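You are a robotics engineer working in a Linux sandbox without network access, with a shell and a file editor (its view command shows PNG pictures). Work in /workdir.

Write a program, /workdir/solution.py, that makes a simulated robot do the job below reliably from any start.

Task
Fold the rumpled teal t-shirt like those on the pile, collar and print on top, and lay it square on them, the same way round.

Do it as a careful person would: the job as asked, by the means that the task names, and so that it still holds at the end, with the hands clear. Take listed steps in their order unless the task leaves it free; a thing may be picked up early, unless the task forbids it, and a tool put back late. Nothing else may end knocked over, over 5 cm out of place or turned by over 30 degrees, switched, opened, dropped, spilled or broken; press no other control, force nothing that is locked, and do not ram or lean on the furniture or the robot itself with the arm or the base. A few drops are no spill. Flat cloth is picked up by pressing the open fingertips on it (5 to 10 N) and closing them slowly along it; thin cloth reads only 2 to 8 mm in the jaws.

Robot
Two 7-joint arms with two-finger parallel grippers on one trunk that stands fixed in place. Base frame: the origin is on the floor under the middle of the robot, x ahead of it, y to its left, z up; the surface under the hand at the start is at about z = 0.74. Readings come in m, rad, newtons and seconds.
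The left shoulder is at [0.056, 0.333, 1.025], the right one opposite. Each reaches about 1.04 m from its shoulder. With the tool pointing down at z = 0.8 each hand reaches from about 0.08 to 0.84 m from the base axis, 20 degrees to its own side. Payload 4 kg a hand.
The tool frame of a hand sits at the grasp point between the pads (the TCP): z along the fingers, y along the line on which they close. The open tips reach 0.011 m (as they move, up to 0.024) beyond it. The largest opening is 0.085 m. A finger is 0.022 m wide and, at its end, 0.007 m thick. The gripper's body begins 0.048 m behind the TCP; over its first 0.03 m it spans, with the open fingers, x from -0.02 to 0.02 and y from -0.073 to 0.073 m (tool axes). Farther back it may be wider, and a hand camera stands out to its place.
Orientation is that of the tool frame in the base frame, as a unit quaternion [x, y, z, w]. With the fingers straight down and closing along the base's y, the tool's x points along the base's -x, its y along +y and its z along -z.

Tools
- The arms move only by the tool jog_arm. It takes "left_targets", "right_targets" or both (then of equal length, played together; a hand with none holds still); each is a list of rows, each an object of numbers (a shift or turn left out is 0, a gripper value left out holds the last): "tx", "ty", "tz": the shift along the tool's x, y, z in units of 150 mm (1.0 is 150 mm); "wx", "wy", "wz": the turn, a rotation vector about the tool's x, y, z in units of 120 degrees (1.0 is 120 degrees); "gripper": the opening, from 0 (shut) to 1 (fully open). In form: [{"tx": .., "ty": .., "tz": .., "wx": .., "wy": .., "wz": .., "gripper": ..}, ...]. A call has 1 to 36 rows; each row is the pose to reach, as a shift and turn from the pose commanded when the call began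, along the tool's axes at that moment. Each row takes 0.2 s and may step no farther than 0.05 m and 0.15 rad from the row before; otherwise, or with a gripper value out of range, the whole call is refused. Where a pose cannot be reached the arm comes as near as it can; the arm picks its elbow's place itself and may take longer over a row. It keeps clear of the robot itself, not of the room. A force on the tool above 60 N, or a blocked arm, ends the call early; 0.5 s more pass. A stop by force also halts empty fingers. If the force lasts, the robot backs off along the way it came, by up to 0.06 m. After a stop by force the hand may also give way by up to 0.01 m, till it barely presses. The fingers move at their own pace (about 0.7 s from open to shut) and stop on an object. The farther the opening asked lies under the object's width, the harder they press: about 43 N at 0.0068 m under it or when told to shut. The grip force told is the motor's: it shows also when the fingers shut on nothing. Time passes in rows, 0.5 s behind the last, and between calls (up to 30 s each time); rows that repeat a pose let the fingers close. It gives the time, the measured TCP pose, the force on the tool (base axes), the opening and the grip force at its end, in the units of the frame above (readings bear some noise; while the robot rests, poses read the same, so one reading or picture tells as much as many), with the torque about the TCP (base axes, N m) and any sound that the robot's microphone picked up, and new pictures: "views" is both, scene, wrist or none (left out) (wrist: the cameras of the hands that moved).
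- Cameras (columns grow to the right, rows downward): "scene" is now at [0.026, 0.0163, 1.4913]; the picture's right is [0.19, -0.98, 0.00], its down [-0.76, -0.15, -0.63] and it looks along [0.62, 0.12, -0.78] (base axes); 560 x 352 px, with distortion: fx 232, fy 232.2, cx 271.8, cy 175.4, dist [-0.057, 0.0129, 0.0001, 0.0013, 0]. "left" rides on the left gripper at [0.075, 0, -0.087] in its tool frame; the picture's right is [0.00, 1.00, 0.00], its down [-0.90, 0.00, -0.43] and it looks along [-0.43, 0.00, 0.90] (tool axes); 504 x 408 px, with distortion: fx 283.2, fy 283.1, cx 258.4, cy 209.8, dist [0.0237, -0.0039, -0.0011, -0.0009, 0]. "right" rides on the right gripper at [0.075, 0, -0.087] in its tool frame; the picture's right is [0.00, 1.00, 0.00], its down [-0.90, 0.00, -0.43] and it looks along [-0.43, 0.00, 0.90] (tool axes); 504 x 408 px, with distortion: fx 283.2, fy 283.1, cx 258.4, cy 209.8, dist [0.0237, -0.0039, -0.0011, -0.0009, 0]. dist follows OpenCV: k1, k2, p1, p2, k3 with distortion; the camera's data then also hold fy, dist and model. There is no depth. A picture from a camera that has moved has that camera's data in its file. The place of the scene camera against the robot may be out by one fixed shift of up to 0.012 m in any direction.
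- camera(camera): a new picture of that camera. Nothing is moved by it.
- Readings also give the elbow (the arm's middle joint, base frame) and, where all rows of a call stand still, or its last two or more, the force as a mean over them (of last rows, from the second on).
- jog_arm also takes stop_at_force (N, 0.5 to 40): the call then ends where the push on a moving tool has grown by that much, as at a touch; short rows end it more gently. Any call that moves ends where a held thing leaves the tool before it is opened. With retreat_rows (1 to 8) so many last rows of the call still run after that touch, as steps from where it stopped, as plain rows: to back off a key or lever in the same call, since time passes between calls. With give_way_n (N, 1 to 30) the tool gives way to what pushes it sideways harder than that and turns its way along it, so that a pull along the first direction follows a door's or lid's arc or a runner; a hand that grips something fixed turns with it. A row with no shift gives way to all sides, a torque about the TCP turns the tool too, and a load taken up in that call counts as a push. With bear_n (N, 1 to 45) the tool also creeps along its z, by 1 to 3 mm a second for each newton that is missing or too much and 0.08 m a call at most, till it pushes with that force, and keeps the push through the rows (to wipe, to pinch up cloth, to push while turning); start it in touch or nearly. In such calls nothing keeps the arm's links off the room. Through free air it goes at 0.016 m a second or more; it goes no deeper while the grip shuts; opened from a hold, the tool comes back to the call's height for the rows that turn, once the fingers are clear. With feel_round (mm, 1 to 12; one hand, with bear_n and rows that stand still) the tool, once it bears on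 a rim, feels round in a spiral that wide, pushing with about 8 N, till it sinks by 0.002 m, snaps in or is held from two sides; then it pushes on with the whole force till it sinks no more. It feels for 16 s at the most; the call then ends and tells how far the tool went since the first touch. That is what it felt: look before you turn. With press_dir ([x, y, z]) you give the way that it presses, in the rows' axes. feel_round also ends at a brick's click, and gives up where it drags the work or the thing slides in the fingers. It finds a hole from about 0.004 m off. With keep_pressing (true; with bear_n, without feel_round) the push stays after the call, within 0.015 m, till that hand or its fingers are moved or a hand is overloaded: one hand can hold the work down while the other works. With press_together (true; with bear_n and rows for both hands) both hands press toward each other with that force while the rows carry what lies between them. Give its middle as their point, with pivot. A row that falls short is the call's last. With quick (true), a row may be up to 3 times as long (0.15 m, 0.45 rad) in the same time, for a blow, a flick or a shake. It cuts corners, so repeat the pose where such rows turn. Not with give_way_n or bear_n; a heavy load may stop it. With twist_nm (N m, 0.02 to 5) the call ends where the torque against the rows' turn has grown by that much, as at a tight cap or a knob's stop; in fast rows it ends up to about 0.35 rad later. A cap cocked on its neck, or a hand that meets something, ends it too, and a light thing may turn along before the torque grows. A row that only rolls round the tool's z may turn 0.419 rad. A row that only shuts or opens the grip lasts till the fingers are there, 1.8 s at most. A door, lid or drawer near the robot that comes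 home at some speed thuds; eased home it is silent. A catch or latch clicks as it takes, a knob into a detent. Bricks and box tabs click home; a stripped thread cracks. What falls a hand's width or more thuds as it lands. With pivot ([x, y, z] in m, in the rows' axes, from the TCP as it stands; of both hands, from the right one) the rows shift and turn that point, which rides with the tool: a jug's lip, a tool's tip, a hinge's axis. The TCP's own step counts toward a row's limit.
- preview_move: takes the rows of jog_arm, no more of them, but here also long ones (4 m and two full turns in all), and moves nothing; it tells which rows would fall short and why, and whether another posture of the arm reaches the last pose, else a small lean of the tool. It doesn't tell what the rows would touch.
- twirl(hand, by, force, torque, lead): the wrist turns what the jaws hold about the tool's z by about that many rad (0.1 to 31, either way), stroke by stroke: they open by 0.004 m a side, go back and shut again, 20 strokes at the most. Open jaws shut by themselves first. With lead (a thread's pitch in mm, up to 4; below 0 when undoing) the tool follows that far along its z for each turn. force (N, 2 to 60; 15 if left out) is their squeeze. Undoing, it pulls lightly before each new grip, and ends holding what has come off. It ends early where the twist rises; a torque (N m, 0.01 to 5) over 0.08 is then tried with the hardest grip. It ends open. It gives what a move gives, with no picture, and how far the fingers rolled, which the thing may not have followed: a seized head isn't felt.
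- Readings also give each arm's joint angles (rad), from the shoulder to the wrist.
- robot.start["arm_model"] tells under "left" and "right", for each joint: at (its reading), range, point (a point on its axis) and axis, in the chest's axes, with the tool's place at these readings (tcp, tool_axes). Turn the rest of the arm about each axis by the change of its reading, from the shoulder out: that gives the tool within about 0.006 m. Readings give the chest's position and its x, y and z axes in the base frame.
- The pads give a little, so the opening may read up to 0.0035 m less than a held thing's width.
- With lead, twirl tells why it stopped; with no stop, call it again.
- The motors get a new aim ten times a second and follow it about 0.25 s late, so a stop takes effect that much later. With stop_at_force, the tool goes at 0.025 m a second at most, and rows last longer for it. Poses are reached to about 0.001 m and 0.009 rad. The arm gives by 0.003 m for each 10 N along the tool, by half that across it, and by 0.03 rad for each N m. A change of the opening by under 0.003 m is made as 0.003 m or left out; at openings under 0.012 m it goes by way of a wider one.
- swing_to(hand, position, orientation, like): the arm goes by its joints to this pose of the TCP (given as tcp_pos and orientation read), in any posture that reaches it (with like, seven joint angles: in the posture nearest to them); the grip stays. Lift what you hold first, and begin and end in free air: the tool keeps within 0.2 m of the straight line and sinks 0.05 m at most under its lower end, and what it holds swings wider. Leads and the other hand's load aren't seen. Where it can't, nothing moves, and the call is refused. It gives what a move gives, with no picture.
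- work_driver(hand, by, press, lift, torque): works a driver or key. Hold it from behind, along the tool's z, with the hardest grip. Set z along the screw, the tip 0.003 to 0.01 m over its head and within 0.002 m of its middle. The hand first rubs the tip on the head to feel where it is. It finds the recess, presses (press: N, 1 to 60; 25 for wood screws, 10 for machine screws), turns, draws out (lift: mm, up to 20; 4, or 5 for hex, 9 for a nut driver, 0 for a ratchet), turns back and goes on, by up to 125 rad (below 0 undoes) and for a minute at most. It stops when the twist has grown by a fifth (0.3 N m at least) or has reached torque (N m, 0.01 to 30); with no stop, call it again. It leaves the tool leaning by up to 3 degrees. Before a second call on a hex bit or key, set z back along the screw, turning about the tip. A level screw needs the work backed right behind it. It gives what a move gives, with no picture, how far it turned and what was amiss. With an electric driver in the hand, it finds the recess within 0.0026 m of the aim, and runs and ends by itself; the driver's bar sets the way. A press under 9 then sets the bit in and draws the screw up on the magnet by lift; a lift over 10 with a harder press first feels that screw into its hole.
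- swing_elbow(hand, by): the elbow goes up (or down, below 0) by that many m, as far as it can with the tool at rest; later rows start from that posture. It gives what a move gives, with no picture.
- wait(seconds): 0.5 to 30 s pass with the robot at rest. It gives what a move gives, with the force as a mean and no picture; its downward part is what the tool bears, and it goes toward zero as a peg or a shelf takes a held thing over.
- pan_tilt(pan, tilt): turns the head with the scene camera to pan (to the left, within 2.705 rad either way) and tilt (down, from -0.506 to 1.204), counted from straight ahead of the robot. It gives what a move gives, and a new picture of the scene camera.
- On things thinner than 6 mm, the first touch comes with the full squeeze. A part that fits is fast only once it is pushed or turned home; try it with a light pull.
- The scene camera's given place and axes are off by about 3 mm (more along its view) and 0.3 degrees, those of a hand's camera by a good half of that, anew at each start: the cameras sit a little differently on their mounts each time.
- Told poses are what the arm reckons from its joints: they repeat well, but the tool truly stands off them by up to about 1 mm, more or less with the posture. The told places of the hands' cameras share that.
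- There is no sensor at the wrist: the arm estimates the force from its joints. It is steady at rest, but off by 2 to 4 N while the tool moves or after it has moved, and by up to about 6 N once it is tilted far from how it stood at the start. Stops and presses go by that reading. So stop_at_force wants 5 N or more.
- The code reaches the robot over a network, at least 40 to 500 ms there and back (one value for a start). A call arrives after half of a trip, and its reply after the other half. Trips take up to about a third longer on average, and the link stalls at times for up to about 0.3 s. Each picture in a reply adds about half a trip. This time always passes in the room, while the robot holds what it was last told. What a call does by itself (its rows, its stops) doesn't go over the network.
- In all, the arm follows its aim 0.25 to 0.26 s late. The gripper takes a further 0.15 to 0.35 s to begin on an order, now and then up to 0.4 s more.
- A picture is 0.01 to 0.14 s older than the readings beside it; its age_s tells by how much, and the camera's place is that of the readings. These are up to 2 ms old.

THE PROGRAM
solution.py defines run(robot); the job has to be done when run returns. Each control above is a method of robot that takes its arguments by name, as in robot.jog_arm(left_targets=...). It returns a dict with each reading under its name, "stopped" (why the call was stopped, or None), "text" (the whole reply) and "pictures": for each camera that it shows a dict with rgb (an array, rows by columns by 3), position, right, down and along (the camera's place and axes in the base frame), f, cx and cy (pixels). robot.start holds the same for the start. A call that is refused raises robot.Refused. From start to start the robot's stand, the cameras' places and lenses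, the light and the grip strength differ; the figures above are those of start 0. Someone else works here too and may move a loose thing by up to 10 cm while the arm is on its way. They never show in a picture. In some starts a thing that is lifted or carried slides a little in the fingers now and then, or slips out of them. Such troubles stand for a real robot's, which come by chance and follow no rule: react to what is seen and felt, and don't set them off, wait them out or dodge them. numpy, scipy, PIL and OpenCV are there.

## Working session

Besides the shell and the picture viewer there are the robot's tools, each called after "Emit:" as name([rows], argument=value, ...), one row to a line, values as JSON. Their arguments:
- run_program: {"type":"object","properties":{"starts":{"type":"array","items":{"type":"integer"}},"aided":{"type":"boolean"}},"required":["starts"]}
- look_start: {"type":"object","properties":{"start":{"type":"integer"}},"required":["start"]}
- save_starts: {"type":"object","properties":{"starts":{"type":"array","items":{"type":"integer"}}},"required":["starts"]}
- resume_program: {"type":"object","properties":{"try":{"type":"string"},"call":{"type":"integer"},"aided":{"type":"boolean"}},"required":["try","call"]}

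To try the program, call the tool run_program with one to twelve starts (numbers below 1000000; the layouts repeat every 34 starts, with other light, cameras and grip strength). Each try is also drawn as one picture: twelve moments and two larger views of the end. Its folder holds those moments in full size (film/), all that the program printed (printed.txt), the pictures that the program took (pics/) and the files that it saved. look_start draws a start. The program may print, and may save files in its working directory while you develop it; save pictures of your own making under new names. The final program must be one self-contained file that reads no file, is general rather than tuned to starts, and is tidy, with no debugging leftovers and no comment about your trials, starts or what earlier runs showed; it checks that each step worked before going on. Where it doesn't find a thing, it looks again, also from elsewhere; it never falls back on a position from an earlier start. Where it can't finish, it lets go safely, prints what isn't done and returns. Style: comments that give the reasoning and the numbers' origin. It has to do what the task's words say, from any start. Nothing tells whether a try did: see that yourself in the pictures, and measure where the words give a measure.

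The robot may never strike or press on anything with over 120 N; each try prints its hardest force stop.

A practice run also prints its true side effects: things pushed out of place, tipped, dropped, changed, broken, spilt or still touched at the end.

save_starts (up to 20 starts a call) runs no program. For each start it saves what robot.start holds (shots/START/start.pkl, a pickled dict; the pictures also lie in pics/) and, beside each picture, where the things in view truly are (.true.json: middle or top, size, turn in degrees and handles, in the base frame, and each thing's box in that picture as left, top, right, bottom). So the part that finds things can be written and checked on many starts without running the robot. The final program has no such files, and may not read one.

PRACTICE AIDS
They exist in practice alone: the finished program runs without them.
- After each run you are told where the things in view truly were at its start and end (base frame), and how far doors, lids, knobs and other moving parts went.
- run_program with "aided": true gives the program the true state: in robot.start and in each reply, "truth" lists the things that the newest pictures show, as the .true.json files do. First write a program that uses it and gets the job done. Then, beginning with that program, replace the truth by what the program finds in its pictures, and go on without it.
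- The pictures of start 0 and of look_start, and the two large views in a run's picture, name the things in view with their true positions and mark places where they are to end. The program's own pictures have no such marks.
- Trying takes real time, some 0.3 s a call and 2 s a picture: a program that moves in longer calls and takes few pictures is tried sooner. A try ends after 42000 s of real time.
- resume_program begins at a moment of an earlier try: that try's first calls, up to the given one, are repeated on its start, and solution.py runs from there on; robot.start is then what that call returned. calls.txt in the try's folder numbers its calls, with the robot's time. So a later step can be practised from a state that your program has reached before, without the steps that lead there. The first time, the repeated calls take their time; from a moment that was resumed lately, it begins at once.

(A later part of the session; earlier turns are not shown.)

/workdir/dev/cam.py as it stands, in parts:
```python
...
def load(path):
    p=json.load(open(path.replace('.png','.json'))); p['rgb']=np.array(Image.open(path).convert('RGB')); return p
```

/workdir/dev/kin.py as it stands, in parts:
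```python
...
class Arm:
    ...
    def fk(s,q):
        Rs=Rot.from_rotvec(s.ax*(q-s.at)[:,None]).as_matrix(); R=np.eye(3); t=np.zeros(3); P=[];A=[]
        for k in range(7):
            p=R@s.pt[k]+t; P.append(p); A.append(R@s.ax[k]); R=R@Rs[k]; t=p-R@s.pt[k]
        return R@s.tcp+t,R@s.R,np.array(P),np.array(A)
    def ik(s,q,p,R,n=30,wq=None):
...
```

Emit:
run_program(starts=[1,3,4,5,7], aided=true)

```text
start 1: the program ran to its end; ended at 92 s after 44 calls; force stops 0; side effects: none; picture: runs/006_start1/film.png
truly, at the start (base frame, m): teal t-shirt middle [0.512, 0.024, 0.781], its own corners (two of the hem, then the upper outer ends) [[0.489, 0.165, 0.742], [0.528, 0.031, 0.741], [0.404, 0.066, 0.743], [0.55, 0.121, 0.741]], the middle of its top edge [0.566, -0.105, 0.749], 13% lying open; folded teal t-shirt middle [0.454, 0.466, 0.769], turned -89.0 degrees; folded teal t-shirt middle [0.459, 0.472, 0.75], turned -91.0 degrees
truly, at the end (base frame, m): teal t-shirt middle [0.512, 0.024, 0.781], its own corners (two of the hem, then the upper outer ends) [[0.489, 0.165, 0.742], [0.528, 0.031, 0.741], [0.404, 0.066, 0.743], [0.55, 0.121, 0.741]], the middle of its top edge [0.566, -0.105, 0.749], 13% lying open; folded teal t-shirt middle [0.454, 0.466, 0.769], turned -89.0 degrees; folded teal t-shirt middle [0.459, 0.472, 0.75], turned -91.0 degrees
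 1.1016] F[-0.4, -1.4, 1.3] o0.0851 R[0.5717, -0.2844, 1.1025] F[-0.6, -1.6, -0.4] o0.0851 
       [0.0, 0.506, -0.159, 1.014, 0.073, 1.627, -0.141] [0.2633, 0.3361, 1.3931] [0.007, 0.501, -0.154, 1.019, 0.073, 1.625, -0.133] [0.2609, -0.334, 1.3938]
[79.0 | 185] back L[0.4799, 0.2804, 1.0199] F[-0.5, -1.7, 1.0] o0.0851 R[0.4787, -0.2793, 1.0205] F[1.3, -0.7, 0.9] o0.0851 
       [-0.019, 0.305, -0.176, 1.585, 0.052, 1.253, -0.173] [0.186, 0.3382, 1.426] [-0.01, 0.302, -0.171, 1.588, 0.052, 1.253, -0.166] [0.1839, -0.337, 1.4271]
[82.2 | 192] elb L[0.4804, 0.2805, 1.0201] F[-0.2, -1.9, 0.9] o0.0851 R[0.4792, -0.2798, 1.02] F[2.4, -0.6, 0.9] o0.0851 
       [-0.019, 0.309, -0.176, 1.581, 0.052, 1.257, -0.173] [0.186, 0.3382, 1.426] [-0.648, 0.597, -1.272, 1.564, 0.576, 1.408, -0.668] [0.2389, -0.4779, 1.3761]
[83.6 | 195] a L[0.4803, 0.2806, 1.0201] F[-0.4, -1.8, 1.4] o0.0851 R[0.5032, -0.2028, 0.9965] F[0.8, 0.6, -1.3] o0.0851 
       [-0.019, 0.307, -0.176, 1.581, 0.052, 1.255, -0.173] [0.186, 0.3382, 1.426] [-0.38, 0.679, -1.182, 1.485, 0.632, 1.4, -0.826] [0.2982, -0.435, 1.3562]
[85.7 | 200] a L[0.4802, 0.2803, 1.0201] F[-0.6, -2.7, 1.9] o0.0851 R[0.5264, -0.127, 0.9731] F[-2.5, 0.5, 2.7] o0.0851 
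       [-0.017, 0.307, -0.176, 1.581, 0.052, 1.257, -0.173] [0.186, 0.3382, 1.426] [-0.145, 0.775, -1.1, 1.36, 0.684, 1.408, -0.934] [0.346, -0.3812, 1.3293]
[86.9 | 202] a L[0.4802, 0.2803, 1.0201] F[-0.7, -2.0, 1.6] o0.0851 R[0.5496, -0.0506, 0.949] F[-0.1, -0.1, 1.4] o0.0851 
       [-0.017, 0.307, -0.176, 1.583, 0.052, 1.255, -0.173] [0.186, 0.3382, 1.426] [0.075, 0.892, -1.026, 1.168, 0.735, 1.45, -0.99] [0.384, -0.3141, 1.2929]
[88.9 | 206] a L[0.4802, 0.2805, 1.02] F[-0.4, -1.7, 1.5] o0.0851 R[0.5266, -0.1265, 0.9734] F[1.3, -0.6, 0.2] o0.0851 
       [-0.019, 0.307, -0.176, 1.583, 0.052, 1.255, -0.173] [0.186, 0.3382, 1.426] [-0.143, 0.775, -1.098, 1.358, 0.684, 1.408, -0.934] [0.346, -0.38, 1.3291]
[90.2 | 210] a L[0.4803, 0.2803, 1.02] F[-0.7, -2.3, 1.5] o0.0851 R[0.5027, -0.2035, 0.9967] F[-1.8, -1.9, -1.4] o0.0851 
       [-0.019, 0.309, -0.176, 1.581, 0.052, 1.257, -0.173] [0.186, 0.3382, 1.426] [-0.389, 0.675, -1.185, 1.491, 0.63, 1.393, -0.824] [0.2961, -0.437, 1.3571]
[91.5 | 213] a L[0.4801, 0.2801, 1.0202] F[-1.1, -1.7, 2.7] o0.0851 R[0.4801, -0.2804, 1.0205] F[-0.2, 0.5, 1.8] o0.0851 
       [-0.017, 0.307, -0.176, 1.581, 0.052, 1.257, -0.173] [0.186, 0.3382, 1.426] [-0.653, 0.602, -1.283, 1.562, 0.583, 1.41, -0.67] [0.2391, -0.48, 1.3749]

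start 3: the program ran to its end; ended at 49 s after 27 calls; force stops 0; side effects: none; picture: runs/006_start3/film.png
truly, at the start (base frame, m): teal t-shirt middle [0.517, 0.078, 0.781], its own corners (two of the hem, then the upper outer ends) [[0.606, -0.034, 0.742], [0.507, 0.064, 0.741], [0.632, 0.094, 0.743], [0.531, -0.026, 0.741]], the middle of its top edge [0.407, 0.164, 0.749], 13% lying open; folded teal t-shirt middle [0.453, 0.516, 0.769], turned -89.0 degrees; folded teal t-shirt middle [0.459, 0.523, 0.75], turned -91.0 degrees
truly, at the end (base frame, m): teal t-shirt middle [0.517, 0.078, 0.781], its own corners (two of the hem, then the upper outer ends) [[0.606, -0.034, 0.742], [0.507, 0.064, 0.741], [0.632, 0.094, 0.743], [0.531, -0.026, 0.741]], the middle of its top edge [0.407, 0.164, 0.749], 13% lying open
 1.747, -0.293] [0.3582, 0.523, 1.25] [-0.054, 0.398, -0.346, 1.538, 0.148, 1.232, 0.478] [0.2208, -0.3439, 1.4131]
[44.5 | 108] yaw L[0.5006, 0.2496, 1.0007] F[0.2, 1.2, -0.3] o0.0853 R[0.5009, -0.2492, 1.0002] F[0.3, -0.6, 1.0] o0.0853 
       [-0.538, 1.025, -1.752, 1.524, 1.028, 1.751, 0.489] [0.359, 0.5239, 1.2491] [-0.195, 0.431, -0.56, 1.532, 0.243, 1.248, 1.18] [0.2279, -0.3701, 1.4081]
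[45.5 | 110] near in L[0.4996, 0.1993, 1.0001] F[-1.6, 1.6, 0.4] o0.0853 R[0.4998, -0.1991, 0.9993] F[-0.6, -0.5, -0.7] o0.0853 
       [-0.414, 1.011, -1.707, 1.485, 1.019, 1.735, 0.414] [0.3778, 0.4831, 1.2541] [-0.075, 0.459, -0.562, 1.494, 0.257, 1.265, 1.059] [0.2431, -0.3501, 1.403]
[46.3 | 112] near in L[0.4994, 0.159, 1.0002] F[-1.0, 2.3, 0.2] o0.0853 R[0.5002, -0.1591, 0.9997] F[-1.0, -0.3, -0.4] o0.0853 
       [-0.309, 0.997, -1.658, 1.438, 1.011, 1.719, 0.372] [0.39, 0.4482, 1.259] [0.017, 0.489, -0.56, 1.447, 0.271, 1.285, 0.976] [0.255, -0.333, 1.3982]
[47.0 | 114] near in L[0.5003, 0.1299, 0.9996] F[-0.5, 1.6, 0.4] o0.0853 R[0.4996, -0.1292, 0.9994] F[0.6, -0.2, 0.7] o0.0853 
       [-0.229, 1.002, -1.639, 1.395, 1.019, 1.724, 0.342] [0.3989, 0.4221, 1.2571] [0.089, 0.517, -0.557, 1.407, 0.279, 1.302, 0.916] [0.265, -0.3179, 1.3919]
[47.8 | 116] near in L[0.4999, 0.1091, 1.0004] F[0.0, 1.7, -1.1] o0.0853 R[0.4993, -0.1088, 0.9995] F[-0.5, -0.1, 0.5] o0.0853 
       [-0.175, 0.998, -1.614, 1.363, 1.018, 1.721, 0.328] [0.4031, 0.403, 1.258] [0.134, 0.536, -0.555, 1.375, 0.286, 1.314, 0.878] [0.271, -0.3079, 1.388]
[48.6 | 118] near in L[0.5008, 0.0942, 0.9991] F[0.4, 11.4, -0.3] o0.0853 R[0.5012, -0.0951, 0.9996] F[-0.8, -10.8, 1.0] o0.0853 
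       [-0.148, 1.014, -1.621, 1.344, 1.03, 1.717, 0.309] [0.4081, 0.3939, 1.2529] [0.147, 0.546, -0.56, 1.358, 0.276, 1.306, 0.864] [0.2751, -0.3049, 1.386]
   off left 0.0044 0.015 clock: 48.6; left_tcp_pos: [0.5008, 0.0942, 0.9991]; left_orientation: [0.709, -0.705, 0.005, 0.005]; left_wrist_force: [0.4, 11.4, -0.3]; left_torque: [-1.14, -0.2, 0.04]; left_opening: 0.0853; left_grasp_force: 0.0; left_joint angles: [-0.148, 1.014, -1.621, 1.344, 1.03, 1.717, 0.309]; left_elbow: [0.4081
   off right 0.0053 0.017 clock: 48.6; left_tcp_pos: [0.5008, 0.0942, 0.9991]; left_orientation: [0.709, -0.705, 0.005, 0.005]; left_wrist_force: [0.4, 11.4, -0.3]; left_torque: [-1.14, -0.2, 0.04]; left_opening: 0.0853; left_grasp_force: 0.0; left_joint angles: [-0.148, 1.014, -1.621, 1.344, 1.03, 1.717, 0.309]; left_elbow: [0.4081

start 4: the program ran to its end; ended at 48 s after 19 calls; force stops 0; side effects: none; picture: runs/006_start4/film.png
truly, at the start (base frame, m): teal t-shirt middle [0.468, 0.027, 0.781], its own corners (two of the hem, then the upper outer ends) [[0.504, -0.111, 0.742], [0.453, 0.017, 0.741], [0.579, -0.005, 0.743], [0.439, -0.074, 0.741]], the middle of its top edge [0.402, 0.15, 0.749], 13% lying open; folded teal t-shirt middle [0.404, 0.466, 0.769], turned -89.0 degrees; folded teal t-shirt middle [0.409, 0.472, 0.75], turned -91.0 degrees
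truly, at the end (base frame, m): teal t-shirt middle [0.468, 0.027, 0.781], its own corners (two of the hem, then the upper outer ends) [[0.504, -0.111, 0.742], [0.453, 0.017, 0.741], [0.579, -0.005, 0.743], [0.439, -0.074, 0.741]], the middle of its top edge [0.402, 0.15, 0.749], 13% lying open; folded teal t-shirt middle [0.404, 0.466, 0.769], turned -89.0 degrees; folded teal t-shirt middle [0.409, 0.472, 0.75], turned -91.0 degrees
t L[0.5508, 0.2498, 1.2002] F[-0.5, 0.9, 1.3] o0.0853 R[0.4997, 0.0005, 1.1989] F[1.4, -0.7, -1.7] o0.0853 
       [0.176, 0.506, 0.047, 0.684, -0.03, 1.95, -1.087] [0.262, 0.3001, 1.3931] [0.436, 0.564, -0.574, 0.672, 0.353, 1.806, 0.145] [0.2641, -0.242, 1.382]
[33.5 | 80] pile L[0.5603, 0.3286, 1.1919] F[0.0, 0.6, 0.0] o0.0853 R[0.5218, 0.087, 1.1912] F[-0.1, -0.7, 0.4] o0.0853 
       [0.0, 0.513, 0.005, 0.702, -0.007, 1.93, -0.625] [0.2659, 0.335, 1.3919] [0.541, 0.602, -0.555, 0.675, 0.387, 1.587, 0.052] [0.265, -0.214, 1.3741]
[35.9 | 86] pile L[0.5706, 0.4069, 1.1852] F[-0.5, 0.3, 0.6] o0.0853 R[0.5451, 0.1723, 1.1839] F[1.3, -0.2, 1.8] o0.0853 
       [-0.169, 0.539, -0.037, 0.679, 0.016, 1.906, -0.171] [0.272, 0.3721, 1.3859] [0.62, 0.656, -0.538, 0.677, 0.415, 1.349, -0.019] [0.2711, -0.187, 1.3598]
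[37.7 | 92] pile L[0.581, 0.4864, 1.1774] F[-0.2, 0.8, 0.7] o0.0853 R[0.5674, 0.2597, 1.1758] F[0.2, -1.6, 1.9] o0.0853 
       [-0.325, 0.56, -0.08, 0.675, 0.047, 1.827, 0.272] [0.2699, 0.406, 1.382] [0.686, 0.731, -0.541, 0.688, 0.492, 1.08, -0.106] [0.2801, -0.1581, 1.3401]
[39.5 | 97] pile L[0.5898, 0.5664, 1.1699] F[-0.4, 0.3, -0.8] o0.0853 R[0.5899, 0.3457, 1.1688] F[1.6, 0.5, 0.0] o0.0853 
       [-0.468, 0.59, -0.124, 0.658, 0.077, 1.733, 0.702] [0.2659, 0.44, 1.3748] [0.756, 0.822, -0.489, 0.689, 0.546, 0.763, -0.192] [0.2871, -0.1251, 1.3139]
[41.3 | 102] down L[0.5004, 0.5652, 1.0922] F[0.4, 1.4, 0.1] o0.0853 R[0.5016, 0.3457, 1.0917] F[1.7, 0.1, 0.1] o0.0853 
       [-0.59, 0.463, -0.171, 1.117, 0.073, 1.566, 0.75] [0.212, 0.4382, 1.4021] [0.84, 0.846, -0.496, 0.693, 0.485, 1.007, -0.234] [0.2742, -0.1011, 1.3061]
[43.6 | 108] down L[0.413, 0.5652, 1.015] F[0.3, 1.9, 0.5] o0.0853 R[0.4131, 0.3451, 1.0136] F[2.0, -0.9, 0.4] o0.0853 
       [-0.71, 0.314, -0.161, 1.587, 0.052, 1.244, 0.855] [0.1539, 0.418, 1.4251] [0.935, 0.913, -0.513, 0.696, 0.476, 1.183, -0.332] [0.261, -0.067, 1.285]
[46.0 | 113] down L[0.3245, 0.5651, 0.9382] F[-0.7, 1.5, -0.2] o0.0853 R[0.325, 0.3463, 0.9347] F[1.1, 0.0, 0.6] o0.0853 
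       [-0.834, 0.248, -0.126, 1.958, 0.038, 0.941, 1.005] [0.125, 0.4091, 1.4332] [1.059, 1.005, -0.485, 0.686, 0.447, 1.295, -0.424] [0.2389, -0.025, 1.253]
[47.7 | 118] down L[0.2346, 0.5649, 0.8596] F[-0.7, 0.7, -0.1] o0.0853 R[0.2356, 0.3461, 0.8581] F[0.9, -0.3, -0.5] o0.0853 
       [-0.998, 0.284, -0.073, 2.262, 0.035, 0.599, 1.213] [0.1191, 0.4319, 1.429] [1.196, 1.115, -0.452, 0.663, 0.426, 1.36, -0.534] [0.2041, 0.018, 1.212]

start 5: the program ran to its end; ended at 55 s after 19 calls; force stops 0; side effects: none; picture: runs/006_start5/film.png
truly, at the start (base frame, m): teal t-shirt middle [0.568, 0.127, 0.781], its own corners (two of the hem, then the upper outer ends) [[0.633, 0.0, 0.742], [0.555, 0.115, 0.741], [0.683, 0.121, 0.743], [0.561, 0.023, 0.741]], the middle of its top edge [0.476, 0.233, 0.749], 13% lying open; folded teal t-shirt middle [0.504, 0.566, 0.769], turned -89.0 degrees; folded teal t-shirt middle [0.509, 0.572, 0.75], turned -91.0 degrees
truly, at the end (base frame, m): teal t-shirt middle [0.568, 0.127, 0.781], its own corners (two of the hem, then the upper outer ends) [[0.633, 0.0, 0.742], [0.555, 0.115, 0.741], [0.683, 0.121, 0.743], [0.561, 0.023, 0.741]], the middle of its top edge [0.476, 0.233, 0.749], 13% lying open; folded teal t-shirt middle [0.504, 0.566, 0.769], turned -89.0 degrees; folded teal t-shirt middle [0.509, 0.572, 0.75], turned -91.0 degrees
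8, 1.3698] [0.716, 0.852, -0.466, 0.665, 0.559, 0.67, -0.148] [0.3011, -0.128, 1.3039]
[42.3 | 103] pile L[0.6855, 0.6481, 1.171] F[-0.4, -1.1, 0.5] o0.0851 R[0.6784, 0.4222, 1.1716] F[1.9, -1.1, -1.9] o0.0851 
       [-0.503, 0.654, -0.098, 0.641, 0.082, 1.363, 0.7] [0.2821, 0.458, 1.359] [0.897, 1.611, 0.778, 0.045, -0.752, -0.756, 0.033] [0.3281, -0.006, 1.0028]
   off left 0.0185 0.066 clock: 42.3; left_tcp_pos: [0.6855, 0.6481, 1.171]; left_orientation: [0.963, -0.125, 0.196, -0.138]; left_wrist_force: [-0.4, -1.1, 0.5]; left_torque: [0.1, 0.16, 0.11]; left_opening: 0.0851; left_grasp_force: 0.1; left_joint angles: [-0.503, 0.654, -0.098, 0.641, 0.082, 1.363, 0.7]; left_elbow: [0.2821, 0
   off right 0.0265 0.327 clock: 42.3; left_tcp_pos: [0.6855, 0.6481, 1.171]; left_orientation: [0.963, -0.125, 0.196, -0.138]; left_wrist_force: [-0.4, -1.1, 0.5]; left_torque: [0.1, 0.16, 0.11]; left_opening: 0.0851; left_grasp_force: 0.1; left_joint angles: [-0.503, 0.654, -0.098, 0.641, 0.082, 1.363, 0.7]; left_elbow: [0.2821, 0
[47.1 | 115] down L[0.5977, 0.6529, 1.0925] F[-0.1, -0.5, 1.1] o0.0851 R[0.5912, 0.4294, 1.0943] F[1.6, -0.5, -2.7] o0.0851 
       [-0.576, 0.717, -0.105, 0.675, 0.077, 1.613, 0.829] [0.2879, 0.485, 1.3419] [0.843, 0.984, -0.408, 0.684, 0.625, 0.475, -0.342] [0.2971, -0.073, 1.26]
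[50.0 | 122] down L[0.5096, 0.6582, 1.0157] F[-0.1, 0.0, -2.0] o0.0851 R[0.5059, 0.4351, 1.0167] F[0.3, -0.5, -3.0] o0.0851 
       [-0.707, 0.625, -0.148, 1.086, 0.089, 1.431, 0.894] [0.2428, 0.4931, 1.367] [0.916, 1.021, -0.456, 0.66, 0.55, 0.726, -0.33] [0.2821, -0.0499, 1.2469]
[52.7 | 128] down L[0.4215, 0.6626, 0.9381] F[-0.8, 0.6, 1.4] o0.0851 R[0.4208, 0.4417, 0.9402] F[1.1, -1.8, -2.0] o0.0851 
       [-0.838, 0.531, -0.145, 1.511, 0.084, 1.103, 0.995] [0.198, 0.491, 1.388] [1.007, 1.07, -0.445, 0.682, 0.51, 0.831, -0.398] [0.2622, -0.0219, 1.2289]
[54.5 | 133] down L[0.3329, 0.6681, 0.8599] F[-0.7, 0.8, 0.9] o0.0851 R[0.3351, 0.4482, 0.8633] F[1.1, -2.6, 0.1] o0.0851 
       [-0.986, 0.529, -0.131, 1.822, 0.091, 0.794, 1.129] [0.1721, 0.5089, 1.389] [1.121, 1.157, -0.421, 0.651, 0.48, 0.925, -0.473] [0.2329, 0.013, 1.1961]
   off right 0.0041 0.007 clock: 54.5; left_tcp_pos: [0.3329, 0.6681, 0.8599]; left_orientation: [0.987, -0.159, 0.001, -0.001]; left_wrist_force: [-0.7, 0.8, 0.9]; left_torque: [0.06, -0.08, 0.17]; left_opening: 0.0851; left_grasp_force: 0.1; left_joint angles: [-0.986, 0.529, -0.131, 1.822, 0.091, 0.794, 1.129]; left_elbow: [0.172

start 7: the program ran to its end; ended at 58 s after 22 calls; force stops 0; side effects: none; picture: runs/006_start7/film.png
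truly, at the start (base frame, m): teal t-shirt middle [0.569, 0.025, 0.781], its own corners (two of the hem, then the upper outer ends) [[0.535, -0.114, 0.742], [0.551, 0.024, 0.741], [0.652, -0.055, 0.743], [0.496, -0.05, 0.741]], the middle of its top edge [0.568, 0.165, 0.749], 13% lying open; folded teal t-shirt middle [0.504, 0.466, 0.769], turned -89.0 degrees; folded teal t-shirt middle [0.509, 0.472, 0.75], turned -91.0 degrees
truly, at the end (base frame, m): teal t-shirt middle [0.569, 0.025, 0.781], its own corners (two of the hem, then the upper outer ends) [[0.535, -0.114, 0.742], [0.551, 0.024, 0.741], [0.652, -0.055, 0.743], [0.496, -0.05, 0.741]], the middle of its top edge [0.568, 0.165, 0.749], 13% lying open; folded teal t-shirt middle [0.504, 0.466, 0.769], turned -89.0 degrees; folded teal t-shirt middle [0.509, 0.472, 0.75], turned -91.0 degrees
47.2 | 117] press 0.06 L[0.3996, 0.2995, 1.0] F[1.2, 0.6, -1.1] o0.0851 R[0.3988, -0.3004, 0.7588] F[-1.0, 1.4, 9.0] o0.0612 
       [-0.077, 0.14, -0.183, 1.868, 0.026, 1.134, -0.115] [0.117, 0.3399, 1.4419] [0.03, 0.623, -0.075, 2.208, 0.141, 0.318, -0.229] [0.3052, -0.3279, 1.3669]
[48.6 | 121] up L[0.3997, 0.2994, 0.9999] F[0.8, 0.4, -1.0] o0.0851 R[0.3991, -0.3003, 0.7775] F[0.3, 1.7, 0.4] o0.0451 
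       [-0.077, 0.14, -0.183, 1.868, 0.026, 1.134, -0.115] [0.117, 0.3399, 1.4419] [0.005, 0.572, -0.099, 2.196, 0.131, 0.38, -0.213] [0.2869, -0.334, 1.379]
[49.9 | 124] press 0.045 L[0.3996, 0.2995, 1.0] F[0.9, 0.4, -1.0] o0.0851 R[0.4004, -0.3005, 0.7618] F[-2.4, 1.3, 8.4] o0.0451 
       [-0.077, 0.14, -0.183, 1.869, 0.026, 1.134, -0.115] [0.117, 0.3399, 1.4419] [0.023, 0.616, -0.08, 2.204, 0.14, 0.328, -0.223] [0.3031, -0.3301, 1.3689]
[51.3 | 127] up L[0.3997, 0.2995, 0.9999] F[0.6, 0.4, -1.1] o0.0851 R[0.3988, -0.3006, 0.7772] F[-1.6, 0.8, 0.2] o0.0304 
       [-0.077, 0.14, -0.183, 1.868, 0.026, 1.134, -0.115] [0.117, 0.3399, 1.4419] [0.014, 0.572, -0.091, 2.201, 0.133, 0.374, -0.218] [0.287, -0.3321, 1.3791]
[52.5 | 129] press 0.03 L[0.3996, 0.2995, 1.0] F[0.6, 0.3, -1.1] o0.0851 R[0.3995, -0.3006, 0.7637] F[-1.5, 0.4, 7.2] o0.0304 
       [-0.077, 0.14, -0.183, 1.868, 0.026, 1.134, -0.115] [0.117, 0.3399, 1.4419] [0.024, 0.609, -0.079, 2.206, 0.138, 0.33, -0.223] [0.3009, -0.3299, 1.37]
[54.4 | 135] up L[0.3997, 0.2994, 1.0] F[0.6, 0.1, -1.0] o0.0851 R[0.3994, -0.3009, 0.7775] F[0.7, 1.2, -0.5] o0.0 
       [-0.077, 0.14, -0.183, 1.868, 0.026, 1.134, -0.115] [0.117, 0.3399, 1.4419] [-0.002, 0.572, -0.101, 2.197, 0.127, 0.377, -0.206] [0.2871, -0.336, 1.3788]
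[55.6 | 138] press 0.0 L[0.3996, 0.2995, 1.0] F[0.8, 0.2, -1.0] o0.0851 R[0.3996, -0.3007, 0.764] F[-0.2, 0.9, 9.4] o0.0 
       [-0.077, 0.14, -0.183, 1.868, 0.026, 1.134, -0.115] [0.117, 0.3399, 1.4419] [0.009, 0.609, -0.089, 2.206, 0.133, 0.33, -0.211] [0.2999, -0.3329, 1.3702]
[57.1 | 142] up L[0.3997, 0.2995, 0.9999] F[1.1, -0.2, -1.0] o0.0851 R[0.3999, -0.301, 0.7977] F[-1.8, 1.5, 1.2] o0.0851 
       [-0.077, 0.14, -0.183, 1.868, 0.026, 1.134, -0.115] [0.117, 0.3399, 1.4419] [-0.009, 0.52, -0.113, 2.183, 0.117, 0.445, -0.197] [0.2679, -0.3369, 1.39]
right hand would fall short: row 2 (row 2: joint 6 at its end (1 is at the shoulder); short by 0.12 m and 0.0 rad; no clear posture reaches the last pose from here; it does with the tool turned by [0.0, -0.524, 0.0] rad about the base axes)
```

```bash
cd /workdir; ls runs/006_start3; grep "near\|swing" runs/006_start3/printed.txt | cut -c1-150; echo; grep "^\[" runs/006_start7/printed.txt | cut -c1-24,75-200; grep -v "^\[\|^left\|^right\|^chest\|^head\|^clock\|^  " runs/006_start7/printed.txt | cut -c1-300; cd dev; python3 -c "
from kin import *; import pickle
from scipy.spatial.transform import Slerp
for S in (1,3,4,5):
    d=pickle.load(open(f'../shots/{S}/start.pkl','rb')); log=pickle.load(open(f'../runs/006_start{S}/log.pkl','rb'))
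    for h in ('left','right'):
        a=Arm(d['arm_model'][h],np.array(d['chest position'])); q=np.array(log[1][h+'_joint angles']); errs=[]
        for r0,r1 in zip(log[1:],log[2:]):
            if r1['tag']=='elb': q=np.array(r1[h+'_joint angles']); continue
            sl=Slerp([0,1],Rot.from_quat([r0[h+'_orientation'],r1[h+'_orientation']]))
            for u in np.linspace(0,1,6)[1:]:
                q,e=a.ik(q,np.array(r0[h+'_tcp_pos'])*(1-u)+np.array(r1[h+'_tcp_pos'])*u,sl(u).as_matrix())
            errs.append(np.linalg.norm(a.fk(q)[2][3]-r1[h+'_elbow']))
        print(S,h,np.round(errs,2).tolist())
"; grep "^\[" ../runs/006_start1/printed.txt | cut -c1-22 | tr '\n' ' '
```

```text
calls.txt
film
film.png
log.pkl
pics
printed.txt
solution.py
[8.9 | 19] swing L[0.4797, 0.2801, 1.0196] F[-0.8, 0.2, -0.4] o0.0853 R[0.4522, -0.0828, 1.0774] F[-0.8, 0.0, -0.5] o0.0853 
[17.2 | 38] swing L[0.4797, 0.2801, 1.0195] F[-0.5, -0.2, -0.4] o0.0853 R[0.4801, -0.2797, 1.0201] F[-0.3, -0.6, -0.2] o0.0853 
[18.6 | 42] near L[0.5007, 0.1593, 1.0002] F[-1.1, -0.5, 0.3] o0.0853 R[0.5001, -0.1602, 0.9995] F[-0.6, 0.6, -0.4] o0.0853 
[19.3 | 44] near L[0.5005, 0.1302, 1.0006] F[-0.9, 1.0, 0.3] o0.0853 R[0.5, -0.1305, 1.0002] F[-0.9, -1.0, -0.5] o0.0853 
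[20.1 | 45] near L[0.5008, 0.1094, 1.0008] F[-0.4, 0.0, 0.4] o0.0853 R[0.5004, -0.1099, 1.0006] F[-0.9, 0.0, -0.2] o0.0853 
[20.8 | 47] near L[0.5007, 0.0902, 1.0007] F[-0.4, -0.5, 1.3] o0.0853 R[0.4997, -0.0902, 1.0003] F[-0.5, -0.8, -0.4] o0.0853 
[21.6 | 49] near L[0.5017, 0.0735, 1.0006] F[-1.8, 6.9, 0.0] o0.0844 R[0.5014, -0.0739, 0.9997] F[0.3, -7.8, 0.4] o0.0844 
[25.0 | 57] near L[0.504, 0.0757, 0.9997] F[1.4, 34.6, 1.1] o0.0813 R[0.5035, -0.0685, 0.9973] F[-1.2, -34.8, -0.1] o0.0808 
[31.3 | 74] near out L[0.4999, 0.1587, 1.0003] F[-0.9, 0.1, -0.4] o0.0853 R[0.4996, -0.1588, 0.9993] F[-0.4, -0.2, 0.4] o0.0853 
[32.1 | 76] near out L[0.5004, 0.1298, 1.0002] F[-1.5, 2.7, -0.3] o0.0853 R[0.4999, -0.129, 1.0001] F[-0.5, -0.9, -0.6] o0.0853 
[32.9 | 78] near out L[0.4998, 0.1092, 0.9997] F[-0.9, 0.2, -0.1] o0.0853 R[0.4999, -0.109, 0.9989] F[-0.4, 0.3, -0.7] o0.0853 
[33.6 | 80] near out L[0.4999, 0.0898, 1.0] F[-0.2, 1.5, -0.5] o0.0853 R[0.4991, -0.0894, 0.9997] F[-0.1, -0.2, 0.6] o0.0853 
[34.4 | 82] near out L[0.4999, 0.0693, 1.0002] F[-1.8, 1.7, 0.7] o0.0853 R[0.4993, -0.0693, 0.9989] F[-0.5, 0.0, -0.5] o0.0853 
[35.8 | 85] near out L[0.5015, 0.0525, 0.9994] F[0.9, 7.6, 0.5] o0.0853 R[0.5002, -0.0527, 0.9979] F[-1.2, -7.0, 0.2] o0.0853 
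[45.5 | 110] near in L[0.4996, 0.1993, 1.0001] F[-1.6, 1.6, 0.4] o0.0853 R[0.4998, -0.1991, 0.9993] F[-0.6, -0.5, -0.7] o0.0853 
[46.3 | 112] near in L[0.4994, 0.159, 1.0002] F[-1.0, 2.3, 0.2] o0.0853 R[0.5002, -0.1591, 0.9997] F[-1.0, -0.3, -0.4] o0.0853 
[47.0 | 114] near in L[0.5003, 0.1299, 0.9996] F[-0.5, 1.6, 0.4] o0.0853 R[0.4996, -0.1292, 0.9994] F[0.6, -0.2, 0.7] o0.0853 
[47.8 | 116] near in L[0.4999, 0.1091, 1.0004] F[0.0, 1.7, -1.1] o0.0853 R[0.4993, -0.1088, 0.9995] F[-0.5, -0.1, 0.5] o0.0853 
[48.6 | 118] near in L[0.5008, 0.0942, 0.9991] F[0.4, 11.4, -0.3] o0.0853 R[0.5012, -0.0951, 0.9996] F[-0.8, -10.8, 1.0] o0.0853 

[8.8 | 19] swing L[0.4806, -0.1978, 1.0507] F[-0.3, 0.3, 0.6] o0.0851 
[17.6 | 39] swing L[0.48802, -0.2801, 1.0202] F[0.6, 0.6, -1.3] o0.0851 
[19.0 | 43] a L[0.3995, , -0.3002, 0.9999] F[-1.5, 0.2, 2.2] o0.0851 
[22.9 | 52] quick L[0.393994, -0.2996, 1.0004] F[-0.9, 1.0, 0.6] o0.0851 
[24.8 | 56] dn L[0.3997,-0.2989, 0.7793] F[-0.3, 3.0, -0.2] o0.042 
[26.7 | 61] touch L[0.393, -0.298, 0.7624] F[-1.2, -0.4, 4.7] o0.042 stopped in row 4 (right hand): the force on the tool changed by as much as was as
[30.6 | 71] bear L[0.399, -0.2982, 0.7641] F[-0.7, 1.1, 6.1] o0.0 
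[32.1 | 76] up L[0.3997,7, -0.3, 0.7974] F[-0.6, 0.8, 0.9] o0.0427 
[33.1 | 78] dn L[0.3997,3, -0.3003, 0.7689] F[-0.6, 1.9, 0.9] o0.0427 
[41.5 | 103] bear L[0.399, -0.2997, 0.764] F[0.3, 1.6, 6.7] o0.0 
[42.9 | 107] up L[0.399795, -0.3008, 0.7774] F[-0.3, 0.7, 0.8] o0.0851 
[44.3 | 110] press 0.085R[0.399, -0.3009, 0.7508] F[-2.7, 0.4, 9.4] o0.0858 
[45.8 | 114] up L[0.399795, -0.3004, 0.7778] F[-2.0, 0.6, -0.1] o0.0609 
[47.2 | 117] press 0.06 [0.3988, -0.3004, 0.7588] F[-1.0, 1.4, 9.0] o0.0612 
[48.6 | 121] up L[0.399791, -0.3003, 0.7775] F[0.3, 1.7, 0.4] o0.0451 
[49.9 | 124] press 0.045R[0.4004, -0.3005, 0.7618] F[-2.4, 1.3, 8.4] o0.0451 
[51.3 | 127] up L[0.399788, -0.3006, 0.7772] F[-1.6, 0.8, 0.2] o0.0304 
[52.5 | 129] press 0.03 [0.3995, -0.3006, 0.7637] F[-1.5, 0.4, 7.2] o0.0304 
[54.4 | 135] up L[0.3997 -0.3009, 0.7775] F[0.7, 1.2, -0.5] o0.0 
[55.6 | 138] press 0.0 L0.3996, -0.3007, 0.764] F[-0.2, 0.9, 9.4] o0.0 
[57.1 | 142] up L[0.3997999, -0.301, 0.7977] F[-1.8, 1.5, 1.2] o0.0851 
stopped in row 4 (right hand): the force on the tool changed by as much as was asked; the commanded pose now lies on the row's line, as far along as the tool got
1 left [0.0, 0.0, 0.0, 0.0, 0.0, 0.0, 0.0, 0.0, 0.0, 0.0, 0.0, 0.0, 0.0, 0.0, 0.0, 0.0, 0.0, 0.0, 0.0, 0.0, 0.0, 0.0, 0.0, 0.0, 0.0, 0.0, 0.0, 0.0, 0.0, 0.0, 0.0, 0.0, 0.0, 0.0, 0.0, 0.0, 0.0, 0.0, 0.0, 0.0, 0.0]
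1 right [0.0, 0.0, 0.0, 0.0, 0.0, 0.0, 0.0, 0.0, 0.0, 0.0, 0.0, 0.0, 0.0, 0.0, 0.0, 0.0, 0.0, 0.0, 0.0, 0.0, 0.0, 0.0, 0.0, 0.0, 0.0, 0.0, 0.0, 0.0, 0.0, 0.0, 0.0, 0.0, 0.0, 0.0, 0.0, 0.0, 0.0, 0.0, 0.0, 0.0, 0.0]
3 left [0.0, 0.0, 0.0, 0.0, 0.0, 0.21, 0.26, 0.24, 0.21, 0.2, 0.19, 0.19, 0.18, 0.18, 0.23, 0.28, 0.31, 0.29, 0.28, 0.26, 0.25, 0.23, 0.22, 0.21, 0.21]
3 right [0.0, 0.0, 0.0, 0.0, 0.0, 0.0, 0.0, 0.0, 0.0, 0.0, 0.0, 0.0, 0.0, 0.0, 0.0, 0.0, 0.0, 0.0, 0.0, 0.0, 0.0, 0.0, 0.0, 0.0, 0.0]
4 left [0.0, 0.0, 0.0, 0.0, 0.0, 0.0, 0.0, 0.0, 0.0, 0.0, 0.0, 0.0, 0.0, 0.0, 0.0, 0.0, 0.0]
4 right [0.0, 0.0, 0.0, 0.0, 0.0, 0.0, 0.0, 0.0, 0.0, 0.0, 0.0, 0.0, 0.0, 0.0, 0.0, 0.0, 0.0]
5 left [0.0, 0.0, 0.0, 0.0, 0.0, 0.0, 0.0, 0.0, 0.0, 0.0, 0.0, 0.0, 0.0, 0.0, 0.0, 0.0, 0.0]
5 right [0.0, 0.0, 0.0, 0.0, 0.0, 0.0, 0.0, 0.0, 0.0, 0.0, 0.0, 0.0, 0.01, 0.01, 0.01, 0.01, 0.01]
[9.3 | 20] swing L[0.4 [18.0 | 40] swing L[0. [20.0 | 45] a L[0.4374 [22.0 | 49] a L[0.3931 [23.5 | 52] a L[0.3497 [25.7 | 58] up L[0.35, [27.1 | 61] up L[0.350 [28.6 | 64] up L[0.350 [30.2 | 69] up L[0.35, [31.7 | 73] up L[0.350 [33.5 | 77] lay L[0.35 [35.2 | 81] lay L[0.34 [36.9 | 85] lay L[0.34 [39.3 | 91] lay L[0.35 [41.0 | 95] lay L[0.35 [43.0 | 100] l L[0.416 [44.2 | 103] l L[0.483 [45.5 | 106] l L[0.549 [47.0 | 109] up L[0.59 [49.2 | 114] up L[0.65 [50.8 | 118] up L[0.70 [52.7 | 122] lay L[0.6 [55.0 | 127] lay L[0.5 [56.5 | 131] lay L[0.4 [58.1 | 135] lay L[0.3 [60.3 | 140] far L[0.4 [61.8 | 143] far L[0.5 [63.5 | 147] far L[0.7 [65.1 | 152] far L[0.8 [66.6 | 155] hi L[0.84 [68.1 | 159] hi L[0.84 [69.6 | 162] hi L[0.84 [71.2 | 167] hi L[0.85 [73.4 | 171] back L[0. [75.2 | 176] back L[0. [77.4 | 181] back L[0. [79.0 | 185] back L[0. [82.2 | 192] elb L[0.4 [83.6 | 195] a L[0.480 [85.7 | 200] a L[0.480 [86.9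 | 202] a L[0.480 [88.9 | 206] a L[0.480 [90.2 | 210] a L[0.480 [91.5 | 213] a L[0.480 
```

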